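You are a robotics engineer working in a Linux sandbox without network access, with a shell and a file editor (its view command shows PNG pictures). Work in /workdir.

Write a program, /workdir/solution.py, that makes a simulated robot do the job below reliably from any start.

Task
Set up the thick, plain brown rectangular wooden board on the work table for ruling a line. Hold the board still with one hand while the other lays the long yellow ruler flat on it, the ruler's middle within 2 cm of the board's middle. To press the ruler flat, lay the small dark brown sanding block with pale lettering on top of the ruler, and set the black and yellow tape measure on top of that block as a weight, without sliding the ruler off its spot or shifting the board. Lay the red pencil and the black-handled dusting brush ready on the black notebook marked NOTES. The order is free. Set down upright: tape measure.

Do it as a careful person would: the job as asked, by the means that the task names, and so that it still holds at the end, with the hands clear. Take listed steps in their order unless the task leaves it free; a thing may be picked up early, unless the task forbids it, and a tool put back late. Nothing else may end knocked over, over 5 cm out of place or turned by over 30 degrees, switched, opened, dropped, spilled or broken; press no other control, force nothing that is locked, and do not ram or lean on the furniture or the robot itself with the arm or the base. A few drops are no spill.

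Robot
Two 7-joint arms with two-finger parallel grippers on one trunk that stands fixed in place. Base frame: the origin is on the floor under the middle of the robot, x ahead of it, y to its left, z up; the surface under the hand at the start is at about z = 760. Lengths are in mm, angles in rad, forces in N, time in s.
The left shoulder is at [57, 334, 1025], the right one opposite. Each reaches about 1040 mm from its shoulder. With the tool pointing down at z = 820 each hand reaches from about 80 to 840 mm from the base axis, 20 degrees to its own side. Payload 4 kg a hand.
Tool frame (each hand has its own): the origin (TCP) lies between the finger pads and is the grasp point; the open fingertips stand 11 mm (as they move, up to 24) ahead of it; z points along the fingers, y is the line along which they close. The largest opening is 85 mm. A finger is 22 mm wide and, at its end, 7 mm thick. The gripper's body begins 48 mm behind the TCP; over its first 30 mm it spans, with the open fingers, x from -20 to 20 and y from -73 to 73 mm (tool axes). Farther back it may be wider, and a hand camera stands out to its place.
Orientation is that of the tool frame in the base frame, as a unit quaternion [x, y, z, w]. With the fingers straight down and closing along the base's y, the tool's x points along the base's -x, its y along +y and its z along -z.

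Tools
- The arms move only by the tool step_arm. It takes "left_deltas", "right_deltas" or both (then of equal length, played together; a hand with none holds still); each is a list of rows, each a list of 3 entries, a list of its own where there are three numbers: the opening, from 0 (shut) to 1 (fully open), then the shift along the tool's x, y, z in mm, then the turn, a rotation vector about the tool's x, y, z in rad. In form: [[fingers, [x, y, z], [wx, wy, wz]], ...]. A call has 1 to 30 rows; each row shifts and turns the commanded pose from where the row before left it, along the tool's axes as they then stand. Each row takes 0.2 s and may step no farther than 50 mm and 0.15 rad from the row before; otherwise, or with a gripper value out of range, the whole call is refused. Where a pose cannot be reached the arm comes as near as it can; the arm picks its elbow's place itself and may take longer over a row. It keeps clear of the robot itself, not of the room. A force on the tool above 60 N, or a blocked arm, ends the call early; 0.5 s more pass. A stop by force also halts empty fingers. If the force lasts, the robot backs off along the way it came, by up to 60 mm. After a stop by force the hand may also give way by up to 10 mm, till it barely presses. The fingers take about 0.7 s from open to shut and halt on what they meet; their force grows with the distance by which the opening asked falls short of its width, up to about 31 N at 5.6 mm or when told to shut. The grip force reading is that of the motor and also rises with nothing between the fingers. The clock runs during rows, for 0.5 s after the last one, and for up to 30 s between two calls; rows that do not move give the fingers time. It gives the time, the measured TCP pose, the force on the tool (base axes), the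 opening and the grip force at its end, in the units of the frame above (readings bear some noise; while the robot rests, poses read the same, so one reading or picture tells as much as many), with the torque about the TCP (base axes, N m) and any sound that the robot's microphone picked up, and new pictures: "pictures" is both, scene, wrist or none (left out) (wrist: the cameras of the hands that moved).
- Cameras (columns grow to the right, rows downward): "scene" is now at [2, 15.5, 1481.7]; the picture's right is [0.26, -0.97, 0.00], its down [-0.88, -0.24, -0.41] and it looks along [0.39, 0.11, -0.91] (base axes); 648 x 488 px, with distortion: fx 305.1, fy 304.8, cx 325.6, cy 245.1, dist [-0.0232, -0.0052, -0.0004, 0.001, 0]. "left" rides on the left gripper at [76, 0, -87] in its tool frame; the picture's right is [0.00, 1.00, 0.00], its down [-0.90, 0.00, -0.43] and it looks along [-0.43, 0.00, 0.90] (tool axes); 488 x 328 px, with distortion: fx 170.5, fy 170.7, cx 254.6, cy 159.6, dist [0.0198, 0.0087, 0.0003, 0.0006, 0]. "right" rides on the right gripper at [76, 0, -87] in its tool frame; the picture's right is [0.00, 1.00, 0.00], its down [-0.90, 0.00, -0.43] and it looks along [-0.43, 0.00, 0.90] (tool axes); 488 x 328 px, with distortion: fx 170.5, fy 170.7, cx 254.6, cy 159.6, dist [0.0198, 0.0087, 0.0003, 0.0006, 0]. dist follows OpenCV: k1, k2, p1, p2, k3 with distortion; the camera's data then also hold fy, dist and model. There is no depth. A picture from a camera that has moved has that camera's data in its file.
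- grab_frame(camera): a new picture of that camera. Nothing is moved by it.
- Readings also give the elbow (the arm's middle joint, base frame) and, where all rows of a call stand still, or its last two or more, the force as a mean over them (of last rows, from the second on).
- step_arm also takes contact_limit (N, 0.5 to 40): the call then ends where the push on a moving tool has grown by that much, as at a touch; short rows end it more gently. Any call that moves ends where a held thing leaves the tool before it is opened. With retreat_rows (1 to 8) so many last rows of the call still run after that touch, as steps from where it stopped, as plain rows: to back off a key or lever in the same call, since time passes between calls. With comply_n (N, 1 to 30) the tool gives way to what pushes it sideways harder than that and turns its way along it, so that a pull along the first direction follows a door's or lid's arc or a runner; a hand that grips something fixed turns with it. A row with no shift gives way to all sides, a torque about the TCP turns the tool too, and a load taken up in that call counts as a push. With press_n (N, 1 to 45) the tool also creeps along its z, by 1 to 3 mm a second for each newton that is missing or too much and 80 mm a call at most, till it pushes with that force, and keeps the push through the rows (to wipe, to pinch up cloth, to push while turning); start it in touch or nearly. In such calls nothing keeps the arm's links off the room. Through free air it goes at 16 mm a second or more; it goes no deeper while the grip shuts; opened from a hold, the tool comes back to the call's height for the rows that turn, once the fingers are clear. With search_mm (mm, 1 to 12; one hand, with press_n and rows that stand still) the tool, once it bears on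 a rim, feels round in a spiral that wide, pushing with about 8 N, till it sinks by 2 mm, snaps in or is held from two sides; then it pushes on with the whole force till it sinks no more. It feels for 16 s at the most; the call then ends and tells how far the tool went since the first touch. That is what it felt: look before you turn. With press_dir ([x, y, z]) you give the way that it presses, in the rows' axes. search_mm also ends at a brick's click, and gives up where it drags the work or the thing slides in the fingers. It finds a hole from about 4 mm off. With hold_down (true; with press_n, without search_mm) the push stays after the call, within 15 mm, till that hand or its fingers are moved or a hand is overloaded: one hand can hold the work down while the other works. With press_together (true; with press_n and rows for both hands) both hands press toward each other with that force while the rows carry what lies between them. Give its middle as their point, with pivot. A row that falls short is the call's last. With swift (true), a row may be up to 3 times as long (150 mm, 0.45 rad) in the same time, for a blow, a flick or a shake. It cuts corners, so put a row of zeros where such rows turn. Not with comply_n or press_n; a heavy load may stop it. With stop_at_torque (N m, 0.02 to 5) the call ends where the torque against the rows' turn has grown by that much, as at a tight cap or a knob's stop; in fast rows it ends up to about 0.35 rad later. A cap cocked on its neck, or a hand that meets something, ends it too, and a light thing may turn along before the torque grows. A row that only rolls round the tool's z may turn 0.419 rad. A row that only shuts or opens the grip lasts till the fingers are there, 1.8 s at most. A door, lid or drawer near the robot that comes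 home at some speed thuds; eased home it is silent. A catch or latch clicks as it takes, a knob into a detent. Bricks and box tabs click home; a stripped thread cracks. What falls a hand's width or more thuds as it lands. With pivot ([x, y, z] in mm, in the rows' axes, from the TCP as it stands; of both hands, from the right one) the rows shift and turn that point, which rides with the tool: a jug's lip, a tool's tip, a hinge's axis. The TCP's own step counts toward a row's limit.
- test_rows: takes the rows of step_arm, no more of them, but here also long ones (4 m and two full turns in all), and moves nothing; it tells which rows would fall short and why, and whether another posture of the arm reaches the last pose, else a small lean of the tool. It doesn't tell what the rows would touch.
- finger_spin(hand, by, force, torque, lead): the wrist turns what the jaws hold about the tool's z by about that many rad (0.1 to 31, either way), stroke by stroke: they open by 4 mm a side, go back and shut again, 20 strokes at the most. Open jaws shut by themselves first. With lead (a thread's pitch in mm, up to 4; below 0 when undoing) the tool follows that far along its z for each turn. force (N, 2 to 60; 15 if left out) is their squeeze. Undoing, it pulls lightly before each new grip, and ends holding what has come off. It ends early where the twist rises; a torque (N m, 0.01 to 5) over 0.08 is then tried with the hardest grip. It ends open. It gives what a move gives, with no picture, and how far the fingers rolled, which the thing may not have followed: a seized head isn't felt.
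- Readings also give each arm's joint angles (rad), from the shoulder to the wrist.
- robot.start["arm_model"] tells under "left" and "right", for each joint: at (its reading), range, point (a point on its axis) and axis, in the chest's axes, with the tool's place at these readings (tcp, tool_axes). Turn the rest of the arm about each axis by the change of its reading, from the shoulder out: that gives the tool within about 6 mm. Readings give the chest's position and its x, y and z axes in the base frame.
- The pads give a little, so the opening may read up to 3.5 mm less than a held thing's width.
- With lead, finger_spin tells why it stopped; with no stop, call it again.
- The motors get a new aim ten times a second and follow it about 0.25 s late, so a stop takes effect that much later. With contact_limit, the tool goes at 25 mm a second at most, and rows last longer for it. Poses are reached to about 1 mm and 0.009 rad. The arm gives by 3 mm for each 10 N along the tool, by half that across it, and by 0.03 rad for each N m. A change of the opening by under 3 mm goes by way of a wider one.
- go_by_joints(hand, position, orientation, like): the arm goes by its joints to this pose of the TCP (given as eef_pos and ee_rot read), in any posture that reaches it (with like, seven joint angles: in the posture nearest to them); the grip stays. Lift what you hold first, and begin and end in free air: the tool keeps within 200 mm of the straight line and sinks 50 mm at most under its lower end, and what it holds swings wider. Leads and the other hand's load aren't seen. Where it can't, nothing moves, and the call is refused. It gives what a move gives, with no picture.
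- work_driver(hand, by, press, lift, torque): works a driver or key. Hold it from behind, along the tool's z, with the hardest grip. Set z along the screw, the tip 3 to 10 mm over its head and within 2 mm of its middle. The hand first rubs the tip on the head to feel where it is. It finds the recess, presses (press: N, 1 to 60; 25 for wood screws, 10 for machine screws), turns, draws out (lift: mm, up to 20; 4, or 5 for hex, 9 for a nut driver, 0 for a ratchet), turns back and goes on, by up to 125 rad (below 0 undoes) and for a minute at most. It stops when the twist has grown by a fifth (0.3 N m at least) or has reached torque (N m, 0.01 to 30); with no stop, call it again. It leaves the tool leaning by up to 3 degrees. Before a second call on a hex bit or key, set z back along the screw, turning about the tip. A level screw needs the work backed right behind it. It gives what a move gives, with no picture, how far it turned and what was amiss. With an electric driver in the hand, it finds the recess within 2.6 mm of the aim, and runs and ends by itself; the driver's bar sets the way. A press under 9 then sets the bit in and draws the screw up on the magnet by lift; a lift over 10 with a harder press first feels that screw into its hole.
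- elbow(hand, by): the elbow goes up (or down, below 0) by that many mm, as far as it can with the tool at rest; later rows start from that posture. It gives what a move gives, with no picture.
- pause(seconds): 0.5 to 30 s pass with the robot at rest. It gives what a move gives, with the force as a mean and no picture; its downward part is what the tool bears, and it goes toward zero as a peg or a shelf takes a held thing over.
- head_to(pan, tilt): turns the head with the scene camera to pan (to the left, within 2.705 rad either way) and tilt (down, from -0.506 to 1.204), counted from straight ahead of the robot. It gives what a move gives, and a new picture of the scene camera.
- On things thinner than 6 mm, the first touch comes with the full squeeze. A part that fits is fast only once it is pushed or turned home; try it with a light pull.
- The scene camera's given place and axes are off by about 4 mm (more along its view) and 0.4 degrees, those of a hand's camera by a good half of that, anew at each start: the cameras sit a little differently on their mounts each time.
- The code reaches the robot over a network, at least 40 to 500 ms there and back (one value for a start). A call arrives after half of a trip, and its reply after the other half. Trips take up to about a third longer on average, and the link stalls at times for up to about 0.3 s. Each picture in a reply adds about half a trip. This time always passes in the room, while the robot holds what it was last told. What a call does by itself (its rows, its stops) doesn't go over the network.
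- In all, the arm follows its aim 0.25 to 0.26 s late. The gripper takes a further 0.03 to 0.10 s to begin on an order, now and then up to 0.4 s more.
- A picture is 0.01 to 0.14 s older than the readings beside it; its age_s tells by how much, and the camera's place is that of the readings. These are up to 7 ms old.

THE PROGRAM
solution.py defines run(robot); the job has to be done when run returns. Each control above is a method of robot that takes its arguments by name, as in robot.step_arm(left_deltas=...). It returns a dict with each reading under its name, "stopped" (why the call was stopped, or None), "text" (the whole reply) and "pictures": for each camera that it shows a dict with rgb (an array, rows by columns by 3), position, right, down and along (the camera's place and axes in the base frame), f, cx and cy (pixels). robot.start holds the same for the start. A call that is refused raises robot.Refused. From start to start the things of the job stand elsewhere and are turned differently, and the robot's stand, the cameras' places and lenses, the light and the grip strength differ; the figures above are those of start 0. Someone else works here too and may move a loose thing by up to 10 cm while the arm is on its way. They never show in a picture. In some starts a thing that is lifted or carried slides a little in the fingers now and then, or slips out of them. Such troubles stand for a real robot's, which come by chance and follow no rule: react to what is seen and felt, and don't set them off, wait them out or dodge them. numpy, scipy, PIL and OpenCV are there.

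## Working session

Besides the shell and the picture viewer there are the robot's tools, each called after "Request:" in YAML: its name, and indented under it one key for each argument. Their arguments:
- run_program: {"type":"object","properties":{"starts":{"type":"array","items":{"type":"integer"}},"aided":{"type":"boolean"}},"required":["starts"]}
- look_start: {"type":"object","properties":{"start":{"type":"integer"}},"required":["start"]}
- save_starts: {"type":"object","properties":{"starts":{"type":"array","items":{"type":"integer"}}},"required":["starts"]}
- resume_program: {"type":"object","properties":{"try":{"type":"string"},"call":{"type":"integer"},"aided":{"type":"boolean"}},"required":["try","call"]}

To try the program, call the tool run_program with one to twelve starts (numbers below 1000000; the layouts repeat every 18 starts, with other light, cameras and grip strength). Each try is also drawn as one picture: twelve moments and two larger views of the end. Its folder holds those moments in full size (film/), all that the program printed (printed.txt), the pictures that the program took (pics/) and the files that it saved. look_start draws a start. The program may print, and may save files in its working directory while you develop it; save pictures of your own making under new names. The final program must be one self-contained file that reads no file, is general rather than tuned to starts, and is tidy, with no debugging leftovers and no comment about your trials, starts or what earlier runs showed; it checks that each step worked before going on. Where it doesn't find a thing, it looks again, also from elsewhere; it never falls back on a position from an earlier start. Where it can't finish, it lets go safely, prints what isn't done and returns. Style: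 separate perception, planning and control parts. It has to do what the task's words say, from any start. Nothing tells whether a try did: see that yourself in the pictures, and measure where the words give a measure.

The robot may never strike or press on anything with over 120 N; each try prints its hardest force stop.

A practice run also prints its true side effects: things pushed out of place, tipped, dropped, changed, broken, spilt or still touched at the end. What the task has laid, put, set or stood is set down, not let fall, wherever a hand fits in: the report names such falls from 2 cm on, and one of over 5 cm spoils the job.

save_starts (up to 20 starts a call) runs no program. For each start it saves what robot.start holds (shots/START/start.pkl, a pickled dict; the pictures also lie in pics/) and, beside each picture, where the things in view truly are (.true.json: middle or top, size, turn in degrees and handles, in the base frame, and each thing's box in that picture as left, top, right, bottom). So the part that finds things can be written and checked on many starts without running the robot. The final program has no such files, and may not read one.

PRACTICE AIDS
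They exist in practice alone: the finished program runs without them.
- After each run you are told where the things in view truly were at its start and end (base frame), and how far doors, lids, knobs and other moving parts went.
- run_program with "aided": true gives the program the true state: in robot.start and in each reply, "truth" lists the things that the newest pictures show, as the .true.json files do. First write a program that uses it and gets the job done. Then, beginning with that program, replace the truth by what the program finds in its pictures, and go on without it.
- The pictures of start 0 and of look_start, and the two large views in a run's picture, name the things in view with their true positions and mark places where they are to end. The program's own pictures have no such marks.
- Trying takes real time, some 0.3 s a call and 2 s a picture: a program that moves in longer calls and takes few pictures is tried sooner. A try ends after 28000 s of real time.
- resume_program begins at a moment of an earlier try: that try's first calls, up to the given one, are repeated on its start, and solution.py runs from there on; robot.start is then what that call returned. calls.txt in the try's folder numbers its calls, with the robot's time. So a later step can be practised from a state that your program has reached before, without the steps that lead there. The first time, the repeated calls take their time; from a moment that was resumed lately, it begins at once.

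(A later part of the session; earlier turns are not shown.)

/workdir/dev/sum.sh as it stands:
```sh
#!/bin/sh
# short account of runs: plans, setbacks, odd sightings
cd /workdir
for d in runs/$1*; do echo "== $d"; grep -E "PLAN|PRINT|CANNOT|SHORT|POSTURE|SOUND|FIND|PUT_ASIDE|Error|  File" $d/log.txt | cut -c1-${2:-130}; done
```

```bash
cd /workdir; sed -n 86,128p src/p3_planning.py; cat src/d_tail.py; cat dev/ed.py
```

```text
    return (apart - radii[:, None] - others[:, 3]).min((-2, -1), initial=np.inf)


class Planner:
    """Chooses grasps and places by cost: little lean, far from limits, clear of other things."""

    def __init__(self, arms, scene, terrain):
        self.arms, self.scene, self.spots, self.terrain = arms, scene, scene.spots, terrain
        self.columns = [Spot(COLUMN, arm.shoulder[:2], 0.0) for arm in arms.values()]
        self.failed = []        # grasps that did not work

    def obstacles(self, *leave_out):
        return self.columns + [spot for thing, spot in self.spots.items() if thing not in leave_out]

    def in_place(self, thing):
        """Whether a thing lies where the job wants it, with some room for the error of seeing."""
        spot, below = self.spots.get(thing), self.spots.get(GOES_ON[thing])
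        if not spot or not below or abs(spot.base - below.top) > 1:
            return False
        along, across = np.abs(below.to_local(spot.xy))
        leeway = 4 * bool(self.scene.riders(thing))
        if thing is RULER:
            return np.hypot(along, across) < 12 + leeway
        if thing is BLOCK:
            return along < 45 and across < 9 + leeway and self.in_place(RULER)
        if thing is TAPE:
            return along < 25 and across < 13 and self.in_place(BLOCK)
        return below.level_distance(spot.xy) < -18 and below.level_distance(spot.outline()).max() < 22

    def aim_costs(self, hand, aims, opening, obstacles):
        """The cost of each aim: the arm's strain, and the hand's nearness to things."""
        aims = np.asarray(aims, float)
        costs = self.arms[hand].strain(aims)
        able = np.isfinite(costs)
        if able.any():
            spheres = hand_spheres(opening)
            centres = place_spheres(aims[able], spheres)
            gaps = np.min([spot.distance(centres) for spot in obstacles], 0) - spheres[:, 3]
            heights = centres[..., 2] - spheres[:, 3] - TABLE_Z
            sunk = np.maximum(0, self.terrain.solid[self.terrain.index(centres[..., :2])] - heights)
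            costs[able] += (np.maximum(0, 10 - gaps.min(1)) ** 2 / 25 + sunk[:, 12:].mean(1) / 30
                            + np.maximum(0, 28 - heights[:, 12:].min(1)) ** 2 / 100)
        return costs


# ---- development logging (not part of the final program) ----
import pickle, time, traceback
np.set_printoptions(suppress=True, linewidth=200, precision=2)
_NAMES={'mahogany blank':BOARD,'notebook':NOTEBOOK,'ruler':RULER,'sanding block':BLOCK,'tape measure':TAPE,'pencil':PENCIL,'dusting brush':BRUSH}
_LOG=[]; _TXT=[]; _ST={'truth':{},'job':None}
def _say(*a):
    _TXT.append(f"[{_ST['job'].rig.reading['clock']:6.1f} #{_ST.get('n',0)}] "+' '.join(str(x) for x in a))
def _wrapm(cls,name,after=None,before=None):
    old=getattr(cls,name)
    def new(self,*a,**k):
        if before: before(self,*a,**k)
        r=old(self,*a,**k)
        if after: after(self,r,*a,**k)
        return r
    setattr(cls,name,new)
def _truth(thing):
    for t in _ST['job'].rig.reading.get('truth',[]):
        if _NAMES.get(t['name']) is thing:
            return Spot(thing,np.array(t['centre'][:2]),np.radians(t['yaw'])+(np.pi/2 if thing in (BLOCK,NOTEBOOK) else 0),t['foot_top_z'][0]),t['tilt']
def _desc(s):
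    t=_truth(s.spot.thing); d=f"{s.spot.thing.name[:6]} {s.spot.xy.round()} {np.degrees(s.spot.yaw):.0f} z{s.spot.base:.0f} sc {s.score:.2f} seen {s.seen:.2f} fit {s.fit:.2f}"
    if t: d+=f" ERR {t[0].to_local(s.spot.xy).round(1)} {np.degrees(wrap(s.spot.yaw-t[0].yaw,np.pi)):.0f} dz {s.spot.base-t[0].base:.0f} tilt {t[1]}"
    return d
def _after_call(self,r,control,**k):
    _ST['n']=_ST.get('n',0)+1
    if r.get('sound'): _say('SOUND',r['sound'])
    if r.get('stopped') and 'contact_limit' not in k: _say('STOP',control,str(r['stopped'])[:150])
    if control=='step_arm' and 'short' in r['text']: _say('SHORT',r['text'][max(0,r['text'].index('short')-80):][:220].replace('\n',' '))
    if control=='grab_frame':
        j=_ST['job']; _say('pic',len(_LOG),k['camera'])
        _LOG.append(dict(r={**self.reading},camera=k['camera'],spots={t.name:(s.xy,s.yaw,s.base) for t,s in j.scene.spots.items()},held=j.grasp and {**j.grasp.__dict__,'thing':j.grasp.thing.name}))
        for t in self.reading.get('truth',[]):
            if j.grasp and _NAMES.get(t['name']) is j.grasp.thing:
                e=j.grasp.spot(self.measured(j.grasp.hand)); _say('  inhand',e.to_local(t['centre'][:2]).round(1),round(t['centre'][2]-e.base-e.thing.height/2,1),'tilt',t['tilt'])
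_wrapm(Rig,'call',_after_call)
_wrapm(Scene,'nearby',lambda s,r,*a:_say('  near',_desc(r)))
_wrapm(Scene,'anywhere',lambda s,r,*a:_say('  any ',_desc(r)))
_wrapm(Rig,'feel_down',lambda s,r,h,aim,*a:_say('touch',h,r if r is None else round(r,1),(s.measured(h)-aim).round(3)[[0,1,3,4,5]]))
_wrapm(Rig,'set_fingers',lambda s,r,h,o:_say('fingers',h,o,'->',r,s.reading[h+'_grasp_force']))
_wrapm(Rig,'bearing',lambda s,r,h:_say('bearing',r))
_wrapm(Rig,'can_follow',lambda s,r,h,w:r or _say('CANNOT',h,np.round(w[-1],2)))
_wrapm(Rig,'change_posture',before=lambda s,h,a,j:_say('POSTURE',h,s.joints(h)))
_wrapm(Rig,'play',lambda s,r,h,a,**k:r or 'contact_limit' in k or _say('MISSED',h,(s.measured(h)-a[-1]).round(2),s.joints(h)))
_wrapm(Job,'choose',lambda s,r,t:_say('PLAN',t.name,f"{r.cost:.1f}",r.grasp.hand,np.round([r.grasp.turn,r.grasp.tilt,r.grasp.roll,r.grasp.along],2),'to',r.target.xy.round(),round(np.degrees(r.target.yaw)),r.target.base,'hold',None if r.hold is None else r.hold.round(2)))
_wrapm(LowPath,'waypoints',lambda s,r:_say('path',len(r)*5,'top',round(max(w[2] for w in r)-s.lowest+s.style.clearance)))
for _n in ('find','review','put_aside'): _wrapm(Job,_n,before=lambda s,*a,_n=_n:_say(_n.upper(),*[t.name for t in a]))
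_print=print
def print(*a): _say('PRINT',*a); _print(*a)
def run(robot):
    job=Job(robot); _ST['job']=job; _ST['n']=0
    try: job.run()
    except Exception: _TXT.append(traceback.format_exc()); raise
    finally:
        open('log.txt','w').write('\n'.join(_TXT)+'\n'); pickle.dump((robot.start,_LOG),open('dev.pkl','wb'))
"""ed(path, old, new, ...) with a check that each old text is there once."""
def ed(p,*pairs):
    p='/workdir/src/'+p; s=open(p).read()
    for a,b in zip(pairs[::2],pairs[1::2]):
        assert s.count(a)==1,(s.count(a),a)
        s=s.replace(a,b)
    open(p,'w').write(s)
```

```bash
cd /workdir; cat src/p2_perception.py
```

```text
# ======================================================================================
# Perception: colours, models of how the things look, and the search for them in a picture
# ======================================================================================

LIGHT, GREEN, BLUE, HUE = range(4)      # a pixel's features
TAPE_HUB = np.array([-2.0, 0.0, 34.0])  # the middle of its discs, in the tape measure's frame
NEUTRAL = 0.4                           # the evidence of a probe that cannot be seen


def between(values, none_below, low, high, none_above):
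    """1 from low to high, falling to 0 at the outer bounds."""
    return np.clip(np.minimum((values - none_below) / (low - none_below),
                              (none_above - values) / (none_above - high)), 0, 1)


def ramp(values, none, full):
    return np.clip((values - none) / (full - none), 0, 1)


def colour_features(rgb):
    """Log brightness and hue, both relative to the table's wood, and green and blue over red."""
    red, green, blue = cv2.split(cv2.GaussianBlur(rgb.astype(np.float32), (0, 0), 0.6) + 4)
    light, hue = np.log(red + green + blue), (green - blue) / np.maximum(red - blue, 12)
    wood = (blue < 0.36 * red) & (red > 60) & (np.abs(hue - 0.32) < 0.1)
    usual = [np.median(f[wood]) for f in (light, hue)] if wood.mean() > 0.02 else (5.55, 0.32)
    return cv2.merge([light - usual[0], green / red, blue / red, hue - usual[1]])


def yellow(f):
    return ramp(f[..., HUE], 0.13, 0.24) * ramp(f[..., BLUE], 0.8, 0.68) * ramp(f[..., LIGHT], -1.1, -0.7)


def light_wood(f):
    return (between(f[..., HUE], 0, 0.04, 0.14, 0.24) * between(f[..., BLUE], 0.2, 0.28, 0.48, 0.62)
            * ramp(f[..., LIGHT], -0.5, -0.1))


def dark_wood(f):
    return (between(f[..., HUE], -0.12, -0.03, 0.2, 0.35) * between(f[..., BLUE], 0.28, 0.37, 0.6, 0.72)
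            * between(f[..., LIGHT], -1.5, -1.0, 0.1, 0.5))


def grey(f):
    return between(f[..., BLUE], 0.42, 0.6, 1.15, 1.4) * between(f[..., LIGHT], -2.2, -1.6, 0.6, 1.1)


def black(f):
    return between(f[..., BLUE], 0.42, 0.6, 1.1, 1.4) * ramp(f[..., LIGHT], 0.35, 0.0)


def table_wood(f):
    """The table top, also where a sheen lies on it."""
    sheen = np.clip(f[..., LIGHT], 0, 0.6)
    return (ramp(f[..., BLUE] - 0.6 * sheen, 0.46, 0.36) * between(f[..., HUE] + 0.2 * sheen, -0.2, -0.12, 0.1, 0.2)
            * ramp(f[..., LIGHT], -1.4, -0.9))


def pale(f):
    """Glare on the table, or a pale cloth spread on it."""
    return ramp(f[..., LIGHT], -0.05, 0.25) * between(f[..., BLUE], 0.25, 0.35, 1.12, 1.25) * (1 - yellow(f))


def open_ground(f):
    return np.maximum(table_wood(f), pale(f))


def contrast(a, b):
    """Whether two colours differ as they do across the edge of a thing."""
    step = (a - b)[..., :3] * np.float32([1.0, 3.0, 2.0])
    return ramp(np.sqrt(np.einsum("...i,...i", step, step)), 0.06, 0.36)


# A cue turns the features at a station's few probes into evidence from 0 to 1.

def patch(colour):
    """Probes of which one at least has this colour."""
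    return lambda f: colour(f).max(-1)


def edge(colour):
    """A probe of this colour, and probes beyond the thing's outline that differ from it."""
    return lambda f: (0.3 + 0.7 * colour(f[..., 0, :])) * contrast(f[..., :1, :], f[..., 1:, :]).max(-1)


def plain(f):
    """Probes that are all alike."""
    return 1 - contrast(f[..., :1, :], f[..., 1:, :]).max(-1)


def red_line(f):
    """A probe that is redder than those at both its sides, on wood or on a grey ground."""
    middle, step = f[..., 0, :], (f[..., 1:, :] - f[..., :1, :]).min(-2)
    on_wood = ramp(step[..., HUE], 0.02, 0.1) * ramp(middle[..., BLUE], 0.8, 0.6)
    return (np.maximum(on_wood, ramp(step[..., GREEN], 0.01, 0.1)) * ramp(middle[..., HUE], -0.02, -0.1)
            * ramp(middle[..., GREEN], 0.98, 0.85) * ramp(middle[..., LIGHT], -1.2, -0.8))


def dark_line(f):
    """Two probes beside a line and some on it, of which one is dark and darker than those two."""
    inner, outer = f[..., 2:, LIGHT].min(-1), f[..., :2, LIGHT].min(-1)
    return ramp(inner, 0.45, 0.05) * ramp(outer - inner, -0.15, 0.25) * grey(f[..., 2:, :]).max(-1).clip(0.3)


def lettering(f):
    """Two probes of which one is brighter than all the others."""
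    return ramp(f[..., :2, LIGHT].max(-1) - f[..., 2:, LIGHT].max(-1), -0.02, 0.15)


def white_mark(f):
    """A whitish probe that is far brighter than the darkest of the others."""
    return (ramp(f[..., 0, LIGHT] - f[..., 1:, LIGHT].min(-1), 0.3, 0.8) * ramp(f[..., 0, BLUE], 0.5, 0.68)
            * ramp(f[..., 0, LIGHT], -0.2, 0.3))


@dataclass(frozen=True, eq=False)
class Part:
    """Stations on a thing that are judged together, each with its probes in the thing's frame."""
    cue: callable
    probes: np.ndarray          # stations x probes x 3
    weight: float = 1.0
    normals: np.ndarray = None  # of stations that can face away from the camera

    def thinned(self):
        """The part with fewer stations, for a first sifting."""
        if self.normals is not None:
            return self
        return replace(self, probes=self.probes[::4])


def stations(xs, ys, z, *offsets):
    """Stations on a level grid, each with probes at these offsets (or one at the station)."""
    points = np.array(list(product(xs, ys, [z])), float)
    return points[:, None] + np.array(offsets or [(0, 0, 0)], float)


def slab_parts(thing, colour, slack):
    """A flat box of one colour: its middle, its whole top, and its four edges."""
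    x, y, z = thing.length / 2, thing.width / 2, thing.height
    along, across = (np.linspace(-0.85, 0.85, int(np.clip(half / 12, 3, 9))) * half for half in (x, y))
    core = 0.6 * y * np.array([-1, 0, 1])
    parts = [Part(patch(colour), stations(core, core, z), 0.3),
             Part(patch(colour), stations(along, 0.7 * y * np.array([-1, 0, 1]), z), 1.5)]
    for sign in (-1, 1):
        step = sign * slack
        parts += [Part(edge(colour), stations(along, [sign * y], z, (0, -step, 0), (0, step, 0), (0, step, -z))),
                  Part(edge(colour), stations([sign * x], across, z, (-step, 0, 0), (step, 0, 0), (step, 0, -z)),
                       min(1.0, 2 * y / x + 0.2))]
    return parts


def block_parts(slack):
    """A dark slab with two lines of lettering along its middle."""
    lines = stations(np.linspace(-27, 27, 7), [0], BLOCK.height, *[(0, y, 0) for y in (-7, 7, -22, 22)])
    return slab_parts(BLOCK, dark_wood, slack) + [Part(lettering, lines, 0.5)]


def notebook_parts(slack):
    """A grey slab that is plain but for a word across it, toward one of its ends."""
    word = stations([0], np.linspace(-20, 20, 7), NOTEBOOK.height, *[(x, 0, 0) for x in (-50, 50, -28, 28)])
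    halves = [stations(np.linspace(-85, 85, 7), [40 * sign, 58 * sign], NOTEBOOK.height, (0, 0, 0), (7, 0, 0), (0, 7, 0))
              for sign in (-1, 1)]
    cover = replace(NOTEBOOK, width=NOTEBOOK.width - 5)     # without the spiral
    return slab_parts(cover, grey, slack) + [Part(lettering, word, 0.5)] + [Part(plain, half) for half in halves]


def pencil_parts(slack):
    """A red line between two pale ends, the ferrule and the bare point."""
    beside = [(0, 0, 0), (0, -5.5 - slack, 0), (0, 5.5 + slack, 0)]
    line = [Part(red_line, stations(xs, [0], 5, *beside))
            for xs in (np.linspace(-18, 18, 5), np.linspace(-63, -27, 5), np.linspace(27, 63, 5))]
    beyond = Part(lambda f: 1 - red_line(f), stations([-103, -96, -74, 74, 96, 103], [0], 5, *beside), 0.7)
    ends = Part(lambda f: ramp(f[..., 0, GREEN] - f[..., 1, GREEN], 0.0, 0.2),
                np.array([[(x, 0, 5), (0.75 * x, 0, 5)] for x in (-76, -72, 72, 76)], float), 0.7)
    return line + [beyond, ends]


def brush_parts(slack):
    """A black, glossy barrel with a white band and, before the bristles, a pale collar."""
    def barrel(xs):
        out = 12 + slack
        return Part(dark_line, stations(xs, [0], 11, *[(0, y, 0) for y in (-out, out, -6, 0, 6)]))

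    def mark(xs, ys, z, back):
        return Part(white_mark, stations(xs, ys, z, (0, 0, 0), (back, -5, -4), (back, 5, -4)))

    butt = Part(edge(black), stations([-78], [0], 11, (slack + 2, 0, 0), (-slack - 2, 0, 0)), 0.3)
    return [mark([5, 11], [-3, 3], 16, 22), barrel([22, 29, 36, 43, 48]), barrel([-70, -62, -54, -40, -25]),
            mark([56], [-6, 0, 6], 15, -16), butt]


def tape_parts(slack):
    """A round black case with a yellow button on its top and a yellow disc on each side."""
    def around_hub(degrees, radius, across):
        angles, sides = np.array(list(product(np.radians(degrees), (-1, 1)))).T
        radial = np.column_stack([np.cos(angles), 0 * angles, np.sin(angles)])
        outward = np.outer(sides, [0, 1, 0])
        return (TAPE_HUB + radius * radial + across * outward)[:, None], radial, outward

    band, radial, _ = around_hub([-30, 0, 25, 100, 125, 150, 180, 210], 31, 7)
    discs, _, outward = around_hub([45, 135, 225, 315], 22, 16)
    rims, up, aside = around_hub([35, 60, 120, 145], 24, 15.5)
    top, out = [-18, -2, 12], 17 + slack
    sides = [Part(edge(black), stations(top, [0], 60, (0, 8 * sign, 0), (0, out * sign, 0), (0, out * sign, -52)), 0.7)
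             for sign in (-1, 1)]
    ends = [Part(edge(black), stations([-2], [-8, 8], 44, (25 * sign, 0, 0), ((35 + slack) * sign, 0, 0),
                                       ((39 + slack) * sign, 0, -42)), 0.4) for sign in (-1, 1)]
    core = Part(patch(lambda f: np.maximum(black(f), yellow(f))), stations([-9, 0, 9], [-9, 0, 9], 34), 0.3)
    return [core, Part(patch(yellow), stations([13, 20], [-3, 3], 64), 1.5), Part(patch(black), band, 1.5, radial),
            Part(patch(yellow), discs, 1.5, outward), Part(patch(yellow), rims, 0.5, aside + 0.35 * up), *sides, *ends]


@dataclass(frozen=True)
class Look:
    """How a thing is searched for. The first of its parts is a small one at its middle."""
    parts: callable             # of the slack allowed at its edges
    step: float                 # of the coarse search, in mm at the middle and at the ends
    period: float = np.pi       # the turn after which it looks the same


LOOKS = {
    BOARD: Look(partial(slab_parts, BOARD, light_wood), 8),
    NOTEBOOK: Look(notebook_parts, 8),
    RULER: Look(partial(slab_parts, RULER, yellow), 8),
    BLOCK: Look(block_parts, 6),
    TAPE: Look(tape_parts, 6, 2 * np.pi),
    PENCIL: Look(pencil_parts, 4),
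    BRUSH: Look(brush_parts, 4, 2 * np.pi),
}


def merit(evidence):
    """A part's factor in a score; a part that does not match lowers it without wiping it out."""
    return 0.08 + 0.92 * evidence


@dataclass(frozen=True)
class Sighting:
    spot: Spot
    score: float                # from 0 to 1
    seen: float                 # the share of the thing's parts that were in view

    @property
    def fit(self):
        """The score of the parts that were in view."""
        return (self.score / merit(NEUTRAL) ** (1 - self.seen)) ** (1 / max(self.seen, 0.1))


class View:
    """One picture as colour features, without lens distortion and without the robot itself."""

    def __init__(self, picture, body):
        rgb, self.position = picture["rgb"], np.asarray(picture["position"], float)
        lens = np.array([[picture["f"], 0, picture["cx"]], [0, picture.get("fy", picture["f"]), picture["cy"]], [0, 0, 1]])
        self.matrix = lens @ np.array([picture[axis] for axis in ("right", "down", "along")], float)
        self.size, self.focal_length = rgb.shape[1::-1], picture["f"]
        maps = cv2.initUndistortRectifyMap(lens, np.asarray(picture.get("dist", np.zeros(5)), float),
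                                           None, lens, self.size, cv2.CV_32FC1)
        self.features = self.sample(colour_features(rgb), *maps)
        self.features[self.covered(body)] = np.nan

    @staticmethod
    def sample(image, columns, rows):
        return cv2.remap(image, columns.astype(np.float32), rows.astype(np.float32), cv2.INTER_LINEAR,
                         borderValue=(np.nan,) * 4)

    def covered(self, spheres):
        """The pixels whose rays meet one of the spheres."""
        columns, rows = np.meshgrid(*(np.arange(1.5, n, 4) for n in self.size))
        rays = np.stack([columns, rows, np.ones_like(rows)], -1) @ np.linalg.inv(self.matrix).T
        centres = spheres[:, :3] - self.position
        tangents = (centres ** 2).sum(1) - spheres[:, 3] ** 2
        ahead = rays @ centres[tangents > 0].T / np.linalg.norm(rays, axis=-1, keepdims=True)
        hit = (ahead > np.sqrt(tangents[tangents > 0])).any(-1)
        return cv2.resize(hit.astype(np.float32), self.size) > 0.1

    def pixel_size(self, xy):
        return np.linalg.norm(self.position - [*xy, TABLE_Z]) / self.focal_length

    def project(self, points):
        pixels = (points - self.position) @ self.matrix.T
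        return pixels[..., :2] / np.maximum(pixels[..., 2:], 1e-3)

    def hidden_by(self, spots, margin=3.0):
        """The pixels that show these things."""
        hidden = np.zeros(self.size[::-1], np.uint8)
        for spot in spots:
            corners = spot.corners(margin)
            if ((corners - self.position) @ self.matrix[2]).min() > 5:
                cv2.fillConvexPoly(hidden, cv2.convexHull(self.project(corners).round().astype(np.int32)), 1)
        return hidden > 0


class Finder:
    """Searches one view for one thing."""

    def __init__(self, view, thing, hiding=(), grounds=(open_ground,)):
        self.view, self.thing, self.look = view, thing, LOOKS[thing]
        self.features = np.where(view.hidden_by(hiding)[..., None], np.float32(np.nan), view.features)
        wider = replace(thing, length=thing.length + 26, width=thing.width + 22)
        ring = Spot(wider, np.zeros(2), 0.0).outline(step=thing.length / 5)
        heights = (0, thing.height) if thing.height > 25 else (thing.height / 2,)
        probes = np.stack([np.column_stack([ring, np.full(len(ring), z)]) for z in heights], 1)
        self.around = Part(patch(lambda f: np.max([ground(f) for ground in grounds], 0)), probes, 2.0)

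    def parts(self, slack, xy):
        """The thing's parts and its surroundings, with no less slack than a pixel covers there."""
        return self.look.parts(max(slack, 1.2 * self.view.pixel_size(xy))) + [self.around]

    def judge(self, poses, base, parts):
        """For each pose (x, y, yaw): how well the parts match, and the share of them in view."""
        chunks = [self.judge_few(poses[i:i + 8000], base, parts) for i in range(0, len(poses), 8000)]
        return np.concatenate(chunks, 1)

    def judge_few(self, poses, base, parts):
        turns = Rotation.from_rotvec(poses[:, 2:] * UP).as_matrix()
        origins = np.column_stack([poses[:, :2], np.full(len(poses), base)]) - self.view.position
        matrices = (self.view.matrix @ np.dstack([turns, origins])).astype(np.float32)
        total, seen, weights = 0.0, 0.0, 0.0
        for part in parts:
            probes = part.probes.reshape(-1, 3)
            u, v, depth = np.moveaxis(matrices @ np.float32([*probes.T, np.ones(len(probes))]), 1, 0)
            depth = np.maximum(depth, 1e-3)
            features = self.view.sample(self.features, u / depth, v / depth)
            evidence = part.cue(features.reshape(len(poses), *part.probes.shape[:2], 4))
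            counts = np.ones(evidence.shape)
            if part.normals is not None:
                eye = -np.einsum("nij,ni->nj", turns, origins)[:, None] - part.probes[:, 0]
                counts = ramp((eye * part.normals).sum(-1) / np.linalg.norm(eye, axis=-1), 0.1, 0.3) + 1e-6
            weight, count = part.weight * counts.max(1), counts.sum(1)
            total += weight * np.log(merit((np.nan_to_num(evidence, nan=NEUTRAL) * counts).sum(1) / count))
            seen += weight * (np.isfinite(evidence) * counts).sum(1) / count
            weights += weight
        return np.array([np.exp(total / weights), seen / weights])

    def check(self, spot):
        """How well a spot matches, allowing for another camera's error."""
        score, seen = self.judge(np.array([[*spot.xy, spot.yaw]]), spot.base, self.parts(7.0, spot.xy))[:, 0]
        return Sighting(spot, score, seen)

    def refine(self, spot):
        """The best match near a spot."""
        pose, arm = np.array([*spot.xy, spot.yaw]), self.thing.length / 2
        grid = np.array(list(product(np.linspace(-1, 1, 7), repeat=3))) / [1, 1, arm]
        for span, slack in ((1.5 * self.look.step, 5.0), (6.0, 3.5), (4.0, 2.5), (3.0, 2.5)):
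            poses = pose + span * grid @ Rotation.from_rotvec(-pose[2] * UP).as_matrix()
            scores, seen = self.judge(poses, spot.base, self.parts(slack, pose[:2]))
            shares = np.exp((scores - scores.max()) / 0.015)
            pose = shares @ poses / shares.sum()
        return Sighting(replace(spot, xy=pose[:2], yaw=pose[2]), scores.max(), seen[scores.argmax()])

    def search(self, centre, radius, base, allowed=None, count=4):
        """The best few matches with their middles in a circle, best first."""
        step, parts = self.look.step, self.parts(0.8 * self.look.step, centre)
        offsets = np.stack(np.meshgrid(*[np.arange(-radius, radius, step)] * 2), -1).reshape(-1, 2)
        middles = centre + offsets[np.hypot(*offsets.T) < radius]
        middles = middles[allowed(middles)] if allowed else middles
        if not len(middles):
            return []

        def turned(number):
            yaws = np.arange(number) * self.look.period / number
            return np.column_stack([np.repeat(middles, number, 0), np.tile(yaws, len(middles))])

        if len(middles) > 4000:
            scores, seen = self.judge(turned(6), base, [parts[0], replace(self.around.thinned(), weight=parts[0].weight)])
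            middles = middles[np.argsort(-(scores * seen).reshape(-1, 6).max(1))[:4000]]
        poses = turned(int(self.look.period * self.thing.length / 2 / step))
        scores = self.judge(poses, base, [part.thinned() for part in parts])[0]
        poses = poses[np.argsort(-scores)[:5000]]
        scores, found = self.judge(poses, base, parts)[0], []
        for _ in range(count):
            best = poses[scores.argmax()]
            found.append(self.refine(Spot(self.thing, best[:2], best[2], base)))
            alike = np.abs(wrap(poses[:, 2] - best[2], self.look.period)) < 0.5
            scores[alike & (np.hypot(*(poses[:, :2] - best[:2]).T) < 25)] = 0
        return sorted(found, key=lambda sighting: -sighting.score)


class Terrain:
    """The table's edges, and how high the other things on it can be at most, in cells."""
    CELL, CORNER, SHAPE = 8.0, np.array([-200.0, -1000.0]), (200, 275)
    TALLEST = 135.0             # of things that are not part of the job
    CLOTH = 60.0                # of what is pale or hidden, until a view shows bare wood there

    def __init__(self, view, spots):
        self.cells = self.CORNER + self.CELL * np.stack(np.indices(self.SHAPE), -1)
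        wood = self.on_table_plane(view, table_wood(view.features) > 0.5)
        self.normals, self.offsets = self.edges(self.cells[wood], np.array([spot.xy for spot in spots]))
        self.on_table = self.depth(self.cells) > 14
        self.doubtful = self.on_table.copy()
        self.clear_up(view, spots)
        reddish = (view.features[..., GREEN] < 0.8) & (view.features[..., LIGHT] > -0.6)
        cluttered = (open_ground(view.features) < 0.5) & ~reddish & ~view.hidden_by(spots, 12)
        harmless = self.without_specks(~self.on_table_plane(view, cluttered) | ~self.on_table)
        self.solid, eye = np.zeros(self.SHAPE, np.float32), view.position - TABLE_Z * UP
        for height in np.arange(0, self.TALLEST, 15):
            behind = eye[:2] + (self.cells - eye[:2]) * eye[2] / (eye[2] - height)
            self.solid[~harmless & ~harmless[self.index(behind)]] = height + 15
        beyond = self.cells @ self.normals.T - self.offsets
        own_side = self.offsets.argmin()
        self.solid[(beyond.max(-1) > 30) & (beyond[..., own_side] < 0)] = self.TALLEST

    @staticmethod
    def edges(wood, middles):
        """The normals and offsets of the rectangle around the things at which the wood ends most sharply."""
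        marks = np.arange(-2000, 2000, 4.0)

        def edge_across(normal):
            slope = gaussian_filter1d(np.histogram(wood @ normal, marks)[0].astype(float), 2, order=1)
            slope[marks[1:] < (middles @ normal).max()] = np.inf
            return slope.min(), marks[slope.argmin()] + 2

        normals = direction(np.radians(np.arange(0, 90, 0.5)[:, None] + [0, 90, 180, 270]))
        found = np.array([[edge_across(normal) for normal in four] for four in normals])
        best = found[..., 0].sum(1).argmin()
        return normals[best], found[best, :, 1]

    def depth(self, xy):
        """How far inside the table's edges points lie."""
        return (self.offsets - xy @ self.normals.T).min(-1)

    def index(self, xy):
        cells = np.rint((xy - self.CORNER) / self.CELL).astype(int)
        return tuple(np.moveaxis(np.clip(cells, 0, np.array(self.SHAPE) - 1), -1, 0))

    def disc(self, radius):
        return cv2.getStructuringElement(cv2.MORPH_ELLIPSE, (2 * round(radius / self.CELL) + 1,) * 2)

    def on_table_plane(self, view, mask):
        pixels = view.project(np.dstack([self.cells, np.full(self.SHAPE, TABLE_Z)]))
        return view.sample(np.float32(mask), pixels[..., 0], pixels[..., 1]) > 0.5

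    def without_specks(self, mask):
        closed = cv2.morphologyEx(np.uint8(mask), cv2.MORPH_CLOSE, self.disc(8))
        return cv2.morphologyEx(closed, cv2.MORPH_OPEN, self.disc(16)) > 0

    def clear_up(self, view, spots):
        """Removes the doubt where a view shows bare wood or the things of the job."""
        bare = self.on_table_plane(view, (table_wood(view.features) > 0.5) | view.hidden_by(spots, 12))
        self.doubtful &= ~self.without_specks(bare | ~self.doubtful)

    def heights(self):
        return np.maximum(self.solid, np.float32(self.CLOTH) * self.doubtful)


TOP_COLOURS = {BOARD: light_wood, NOTEBOOK: grey, RULER: yellow, BLOCK: dark_wood}   # of what can bear things


class Scene:
    """Where the things of the job are believed to lie, kept up to date from views."""
    NEARBY = 150.0              # how far from its last spot a thing is looked for first

    def __init__(self):
        self.spots = {}
        self.refuted = []       # spots at which a close look did not show the thing

    def others(self, thing):
        return [spot for other, spot in self.spots.items() if other is not thing]

    def riders(self, thing):
        """The things that lie on a thing or on each other above it, lowest first."""
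        own = self.spots.get(thing)
        above = [spot for spot in self.others(thing) if own and spot.base > own.top - 1
                 and own.level_distance(spot.outline(step=10)).min() < 0]
        return [spot.thing for spot in sorted(above, key=lambda spot: spot.base)]

    def supports(self, thing):
        """The spots of the things on which a thing could lie."""
        riders = self.riders(thing)
        return [spot for spot in self.others(thing)
                if thing in GOES_ON and spot.thing in TOP_COLOURS and spot.thing not in riders]

    def level(self, thing, xy):
        """The height at which a thing would lie with its middle at these points."""
        level = np.full(np.shape(xy)[:-1], TABLE_Z)
        for support in self.supports(thing):
            level = np.where(support.level_distance(xy) < 0, np.maximum(level, support.top), level)
        return level

    def finder(self, view, thing, base, held):
        """A finder for a thing at a height: higher things hide it, its supports lie around it."""
        supports = self.supports(thing)
        pile = [lower for lower, upper in product(supports, repeat=2)
                if abs(upper.top - base) < 1 and lower.top <= upper.top and lower.level_distance(upper.xy) < 0]
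        hiding = [spot for spot in self.others(thing) if spot.top > base + thing.height]
        return Finder(view, thing, [*hiding, *held], [open_ground] + [TOP_COLOURS[spot.thing] for spot in pile])

    def sightings(self, view, thing, centre, radius, held=()):
        """The places in a circle where a view may show a thing, on the table or on other things."""
        found = []
        for base in {TABLE_Z, *(support.top for support in self.supports(thing))}:
            found += self.finder(view, thing, base, held).search(centre, radius, base,
                                                                 lambda xy: self.level(thing, xy) == base)
        return found

    def settle(self, spot):
        """Takes a spot as a thing's new one; what lies on the thing goes along."""
        old = self.spots.get(spot.thing)
        if old:
            spot = replace(spot, yaw=old.yaw + wrap(spot.yaw - old.yaw, LOOKS[spot.thing].period))
            for rider in self.riders(spot.thing):
                self.spots[rider] = self.spots[rider].carried(old, spot)
        self.spots[spot.thing] = spot

    def following(self, spot, base):
        """Where a spot is now that was chosen on a thing's earlier spot (or, with None, on the table)."""
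        return spot.carried(base, self.spots[base.thing]) if base else spot

    def nearby(self, view, thing, held=()):
        """The best sighting of a thing near its last spot, which stands if a partial view agrees with it."""
        old = self.spots[thing]
        best = max(self.sightings(view, thing, old.xy, self.NEARBY, held),
                   key=lambda sighting: sighting.score - sighting.spot.shift_from(old) / 5000)
        same = self.finder(view, thing, old.base, held).check(old)
        return same if same.seen < 0.78 and same.fit > min(best.fit, 1) - 0.06 else best

    def anywhere(self, view, thing):
        """The best sighting of a thing within the hands' reach; refuted spots count for less."""
        def worth(sighting):
            return sighting.score - 0.12 * sum(spot.thing is thing and spot.level_distance(sighting.spot.xy) < 25
                                               for spot in self.refuted)
        best = max(self.sightings(view, thing, np.array([450.0, 50.0]), 800), key=worth)
        return replace(best, score=worth(best))
```

```bash
cd /workdir; dev/sum.sh 017_start7 | head -40; ls runs/017_start7
```

```text
== runs/017_start7
[  16.0 #6] PLAN pencil 0.5 left [0. 0. 0. 0.] to [ 375. -166.] 178 773.0 hold None
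[  56.0 #22] PLAN dusting brush 0.2 left [3.14 0.   0.   0.  ] to [ 372. -216.] -3 773.0 hold None
[  94.8 #39] PLAN ruler 1.0 left [3.14 0.4  0.   0.  ] to [331.  79.] 90 790.0 hold [382.92  -5.96 816.58   2.62   0.45   0.  ]
[ 105.9 #44] PRINT Setback: the fingers did not meet the board.
[ 107.3 #45] FIND board
[ 115.3 #48] PLAN ruler 2.6 right [ 3.14 -0.4   0.    0.  ] to [259. 136.] 95 790.0 hold [308.02 219.79 816.18   3.14   0.6    0. 
[ 135.9 #57] SHORT oached as far as the arm can: row 23 (row 23: the arm would meet the other arm; short by 19.0 mm and 0.052 rad)
[ 135.9 #57] PRINT Setback: the right hand did not get through.
[ 141.5 #60] PLAN ruler 2.7 right [ 3.14 -0.4   0.    0.  ] to [258. 136.] 96 790.0 hold [306.15 220.52 816.18   3.14   0.6    0. 
[ 143.6 #61] PRINT Setback: the left hand did not get through.
[ 152.8 #63] PLAN ruler 2.7 right [ 3.14 -0.4   0.    0.  ] to [258. 136.] 96 790.0 hold [306.15 220.52 816.18   3.14   0.6    0. 
[ 156.3 #64] PRINT Setback: the left hand did not get through.
[ 162.1 #66] PLAN ruler 2.7 right [ 3.14 -0.4   0.    0.  ] to [258. 136.] 96 790.0 hold [306.15 220.52 816.18   3.14   0.6    0. 
[ 166.2 #67] PRINT Setback: the left hand did not get through.
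[ 171.9 #69] PLAN ruler 2.7 right [ 3.14 -0.4   0.    0.  ] to [258. 136.] 96 790.0 hold [306.15 220.52 816.18   3.14   0.6    0. 
[ 175.4 #70] PRINT Setback: the left hand did not get through.
[ 180.3 #72] PLAN ruler 2.7 right [ 3.14 -0.4   0.    0.  ] to [258. 136.] 96 790.0 hold [306.15 220.52 816.18   3.14   0.6    0. 
[ 183.7 #73] PRINT Setback: the left hand did not get through.
[ 188.5 #75] PLAN ruler 2.7 right [ 3.14 -0.4   0.    0.  ] to [258. 136.] 96 790.0 hold [306.15 220.52 816.18   3.14   0.6    0. 
[ 192.7 #76] PRINT Setback: the left hand did not get through.
[ 198.4 #78] PLAN ruler 2.7 right [ 3.14 -0.4   0.    0.  ] to [258. 136.] 96 790.0 hold [306.15 220.52 816.18   3.14   0.6    0. 
[ 201.9 #79] PRINT Setback: the left hand did not get through.
[ 206.7 #81] PLAN ruler 2.7 right [ 3.14 -0.4   0.    0.  ] to [258. 136.] 96 790.0 hold [306.15 220.52 816.18   3.14   0.6    0. 
[ 210.1 #82] PRINT Setback: the left hand did not get through.
[ 214.9 #84] PLAN ruler 2.7 right [ 3.14 -0.4   0.    0.  ] to [258. 136.] 96 790.0 hold [306.15 220.52 816.18   3.14   0.6    0. 
[ 219.1 #85] PRINT Setback: the left hand did not get through.
[ 224.7 #87] PLAN ruler 2.7 right [ 3.14 -0.4   0.    0.  ] to [258. 136.] 96 790.0 hold [306.15 220.52 816.18   3.14   0.6    0. 
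[ 228.8 #88] PRINT Setback: the left hand did not get through.
[ 234.4 #90] PLAN ruler 2.7 right [ 3.14 -0.4   0.    0.  ] to [258. 136.] 96 790.0 hold [306.15 220.52 816.18   3.14   0.6    0. 
[ 238.6 #91] PRINT Setback: the left hand did not get through.
[ 243.6 #93] PLAN ruler 2.7 right [ 3.14 -0.4   0.    0.  ] to [258. 136.] 96 790.0 hold [306.15 220.52 816.18   3.14   0.6    0. 
[ 247.0 #94] PRINT Setback: the left hand did not get through.
[ 251.8 #96] PLAN ruler 2.7 right [ 3.14 -0.4   0.    0.  ] to [258. 136.] 96 790.0 hold [306.15 220.52 816.18   3.14   0.6    0. 
[ 255.2 #97] PRINT Setback: the left hand did not get through.
[ 260.8 #99] PLAN ruler 2.7 right [ 3.14 -0.4   0.    0.  ] to [258. 136.] 96 790.0 hold [306.15 220.52 816.18   3.14   0.6    0. 
[ 264.9 #100] PRINT Setback: the left hand did not get through.
[ 270.5 #102] PLAN ruler 2.7 right [ 3.14 -0.4   0.    0.  ] to [258. 136.] 96 790.0 hold [306.15 220.52 816.18   3.14   0.6    0.
[ 274.7 #103] PRINT Setback: the left hand did not get through.
[ 280.3 #105] PLAN ruler 2.7 right [ 3.14 -0.4   0.    0.  ] to [258. 136.] 96 790.0 hold [306.15 220.52 816.18   3.14   0.6    0.
calls.txt
dev.pkl
film
film.png
log.txt
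pics
printed.txt
solution.py
```

```bash
cd /workdir; awk '/PLAN ruler/{c++} c>=1' runs/017_start7/log.txt | sed -n 1,62p | cut -c1-260; ls runs/017_start7/pics | head -30; ls runs/017_start7/film
```

```text
[  94.8 #39] PLAN ruler 1.0 left [3.14 0.4  0.   0.  ] to [331.  79.] 90 790.0 hold [382.92  -5.96 816.58   2.62   0.45   0.  ]
[  98.7 #41] pic 9 right
[  98.7 #41]   near board [334.  80.] 90 z760 sc 0.88 seen 1.00 fit 0.88 ERR [-0.  4.] -0 dz 0 tilt 0
[ 105.9 #44] touch right None [ 0.4  -0.04 -0.   -0.    0.  ]
[ 105.9 #44] PRINT Setback: the fingers did not meet the board.
[ 107.3 #45] FIND board
[ 110.0 #47] pic 10 right
[ 110.0 #47]   near board [259. 136.] 95 z760 sc 0.88 seen 0.85 fit 0.99 ERR [-0.9  3.8] -1 dz 0 tilt 0
[ 115.3 #48] PLAN ruler 2.6 right [ 3.14 -0.4   0.    0.  ] to [259. 136.] 95 790.0 hold [308.02 219.79 816.18   3.14   0.6    0.  ]
[ 118.8 #50] pic 11 left
[ 118.8 #50]   near board [258. 136.] 96 z760 sc 0.91 seen 1.00 fit 0.91 ERR [-1.1  3.2] -0 dz 0 tilt 0
[ 125.5 #53] touch left -0.4 [ 0.25  0.68 -0.01 -0.    0.  ]
[ 128.8 #55] bearing 10.67
[ 128.8 #56] pic 12 left
[ 128.8 #56]   near board [258. 136.] 96 z760 sc 0.64 seen 0.47 fit 0.95 ERR [-1.1  3.2] -0 dz 0 tilt 0
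[ 135.9 #57] SHORT oached as far as the arm can: row 23 (row 23: the arm would meet the other arm; short by 19.0 mm and 0.052 rad) right joints allow a turn about the tool's z of: [0.698, 0.0] chest position: [-0.1, 0.0, 1024.9] chest axes
[ 135.9 #57] MISSED right [ -3.   -20.28   2.41  -0.05   0.01   0.01] [-1.6  -0.77 -2.32  1.22 -0.83  1.1   0.85]
[ 135.9 #57] PRINT Setback: the right hand did not get through.
[ 139.9 #59] STOP step_arm stopped in row 6 (left hand): the force on the tool passed its limit at 60 N (the readings are from after the stop) (hand on the other arm); the comma
[ 139.9 #59] MISSED left [  63.8  -356.69 -100.5    -0.79    0.52    0.05] [ 0.2   0.36  0.16  1.91 -0.23  1.39 -0.13]
[ 141.5 #60] STOP step_arm stopped in row 5 (left hand): the arm was blocked (hand on the other arm); the commanded pose is now the measured one
[ 141.5 #60] MISSED right [ 14.   842.79 -41.2    2.44  -0.26   0.05] [-1.45 -0.67 -2.2   1.29 -0.66  1.2   0.69]
[ 141.5 #60] PLAN ruler 2.7 right [ 3.14 -0.4   0.    0.  ] to [258. 136.] 96 790.0 hold [306.15 220.52 816.18   3.14   0.6    0.  ]
[ 143.6 #61] MISSED left [  0.63 -86.12  16.72   0.06  -0.05   0.08] [ 0.28  0.62 -0.04  1.34 -0.24  1.67 -0.33]
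[ 143.6 #61] PRINT Setback: the left hand did not get through.
[ 147.9 #62] MISSED left [-29.7  -92.39 -20.2    0.07   0.05   0.08] [-0.4  -0.15  0.53  2.04 -0.02  1.27 -0.14]
[ 152.8 #63] MISSED right [-23.4    1.99 -59.9   -0.03   0.06  -0.04] [-0.96  0.13  0.15  1.92 -0.06  1.16  0.11]
[ 152.8 #63] PLAN ruler 2.7 right [ 3.14 -0.4   0.    0.  ] to [258. 136.] 96 790.0 hold [306.15 220.52 816.18   3.14   0.6    0.  ]
[ 156.3 #64] MISSED left [  0.53 -86.32  18.32   0.06  -0.04   0.08] [ 0.27  0.63 -0.07  1.33 -0.23  1.68 -0.34]
[ 156.3 #64] PRINT Setback: the left hand did not get through.
[ 161.3 #65] MISSED left [-27.7  -93.69 -20.9    0.07   0.05   0.08] [-0.42 -0.15  0.5   2.04 -0.02  1.26 -0.14]
[ 162.1 #66] MISSED right [-23.1    2.49 -59.5   -0.03   0.06  -0.04] [-0.96  0.13  0.15  1.92 -0.06  1.16  0.11]
[ 162.1 #66] PLAN ruler 2.7 right [ 3.14 -0.4   0.    0.  ] to [258. 136.] 96 790.0 hold [306.15 220.52 816.18   3.14   0.6    0.  ]
[ 166.2 #67] MISSED left [  1.73 -83.62  17.82   0.06  -0.04   0.08] [ 0.25  0.63 -0.08  1.33 -0.23  1.68 -0.34]
[ 166.2 #67] PRINT Setback: the left hand did not get through.
[ 171.1 #68] MISSED left [-26.3  -92.79 -21.2    0.07   0.05   0.08] [-0.44 -0.14  0.48  2.04 -0.02  1.26 -0.14]
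[ 171.9 #69] MISSED right [-23.1    2.49 -59.5   -0.03   0.06  -0.04] [-0.96  0.13  0.15  1.92 -0.06  1.16  0.11]
[ 171.9 #69] PLAN ruler 2.7 right [ 3.14 -0.4   0.    0.  ] to [258. 136.] 96 790.0 hold [306.15 220.52 816.18   3.14   0.6    0.  ]
[ 175.4 #70] MISSED left [  0.53 -85.82  17.92   0.06  -0.05   0.08] [ 0.27  0.63 -0.07  1.34 -0.23  1.67 -0.34]
[ 175.4 #70] PRINT Setback: the left hand did not get through.
[ 179.5 #71] MISSED left [-26.5  -92.69 -21.2    0.06   0.05   0.09] [-0.43 -0.14  0.5   2.04 -0.02  1.26 -0.13]
[ 180.3 #72] MISSED right [-22.9    2.59 -59.4   -0.03   0.06  -0.04] [-0.96  0.13  0.15  1.92 -0.06  1.16  0.11]
[ 180.3 #72] PLAN ruler 2.7 right [ 3.14 -0.4   0.    0.  ] to [258. 136.] 96 790.0 hold [306.15 220.52 816.18   3.14   0.6    0.  ]
[ 183.7 #73] MISSED left [  1.43 -85.82  17.72   0.06  -0.04   0.08] [ 0.26  0.63 -0.09  1.33 -0.22  1.67 -0.35]
[ 183.7 #73] PRINT Setback: the left hand did not get through.
[ 187.7 #74] MISSED left [-27.4  -91.99 -21.2    0.07   0.05   0.08] [-0.45 -0.14  0.48  2.04 -0.02  1.26 -0.13]
[ 188.5 #75] MISSED right [-22.9    2.69 -59.4   -0.03   0.06  -0.04] [-0.96  0.13  0.15  1.92 -0.06  1.16  0.11]
[ 188.5 #75] PLAN ruler 2.7 right [ 3.14 -0.4   0.    0.  ] to [258. 136.] 96 790.0 hold [306.15 220.52 816.18   3.14   0.6    0.  ]
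[ 192.7 #76] MISSED left [  1.03 -84.92  19.62   0.06  -0.05   0.08] [ 0.25  0.63 -0.1   1.33 -0.22  1.67 -0.36]
[ 192.7 #76] PRINT Setback: the left hand did not get through.
[ 197.6 #77] MISSED left [-25.6  -92.19 -20.3    0.07   0.04   0.08] [-0.46 -0.14  0.47  2.03 -0.02  1.26 -0.14]
[ 198.4 #78] MISSED right [-22.9    2.59 -59.4   -0.03   0.06  -0.04] [-0.96  0.13  0.15  1.92 -0.06  1.16  0.11]
[ 198.4 #78] PLAN ruler 2.7 right [ 3.14 -0.4   0.    0.  ] to [258. 136.] 96 790.0 hold [306.15 220.52 816.18   3.14   0.6    0.  ]
[ 201.9 #79] MISSED left [  1.73 -86.72  17.32   0.07  -0.04   0.08] [ 0.26  0.63 -0.09  1.33 -0.23  1.67 -0.35]
[ 201.9 #79] PRINT Setback: the left hand did not get through.
[ 205.9 #80] MISSED left [-28.1  -92.99 -18.9    0.07   0.05   0.08] [-0.45 -0.14  0.48  2.03 -0.02  1.27 -0.14]
[ 206.7 #81] MISSED right [-22.8    2.69 -59.4   -0.03   0.06  -0.04] [-0.96  0.13  0.15  1.92 -0.06  1.16  0.11]
[ 206.7 #81] PLAN ruler 2.7 right [ 3.14 -0.4   0.    0.  ] to [258. 136.] 96 790.0 hold [306.15 220.52 816.18   3.14   0.6    0.  ]
[ 210.1 #82] MISSED left [  0.23 -86.92  16.82   0.07  -0.04   0.08] [ 0.25  0.63 -0.1   1.34 -0.22  1.67 -0.36]
[ 210.1 #82] PRINT Setback: the left hand did not get through.
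[ 214.1 #83] MISSED left [-26.9  -92.09 -19.9    0.07   0.05   0.08] [-0.46 -0.14  0.47  2.03 -0.03  1.27 -0.13]
[ 214.9 #84] MISSED right [-22.8    2.69 -59.4   -0.03   0.06  -0.04] [-0.96  0.13  0.15  1.92 -0.06  1.16  0.11]
000_left.json
000_left.png
000_right.json
000_right.png
000_scene.json
000_scene.png
007_scene.json
007_scene.png
008_scene.json
008_scene.png
012_left.json
012_left.png
015_left.json
015_left.png
023_left.json
023_left.png
030_left.json
030_left.png
034_left.json
034_left.png
037_left.json
037_left.png
045_left.json
045_left.png
052_left.json
052_left.png
058_right.json
058_right.png
067_right.json
067_right.png
00_0s.png
01_16s.png
02_40s.png
03_63s.png
04_83s.png
05_115s.png
06_144s.png
07_180s.png
08_219s.png
09_275s.png
10_327s.png
11_359s.png
```

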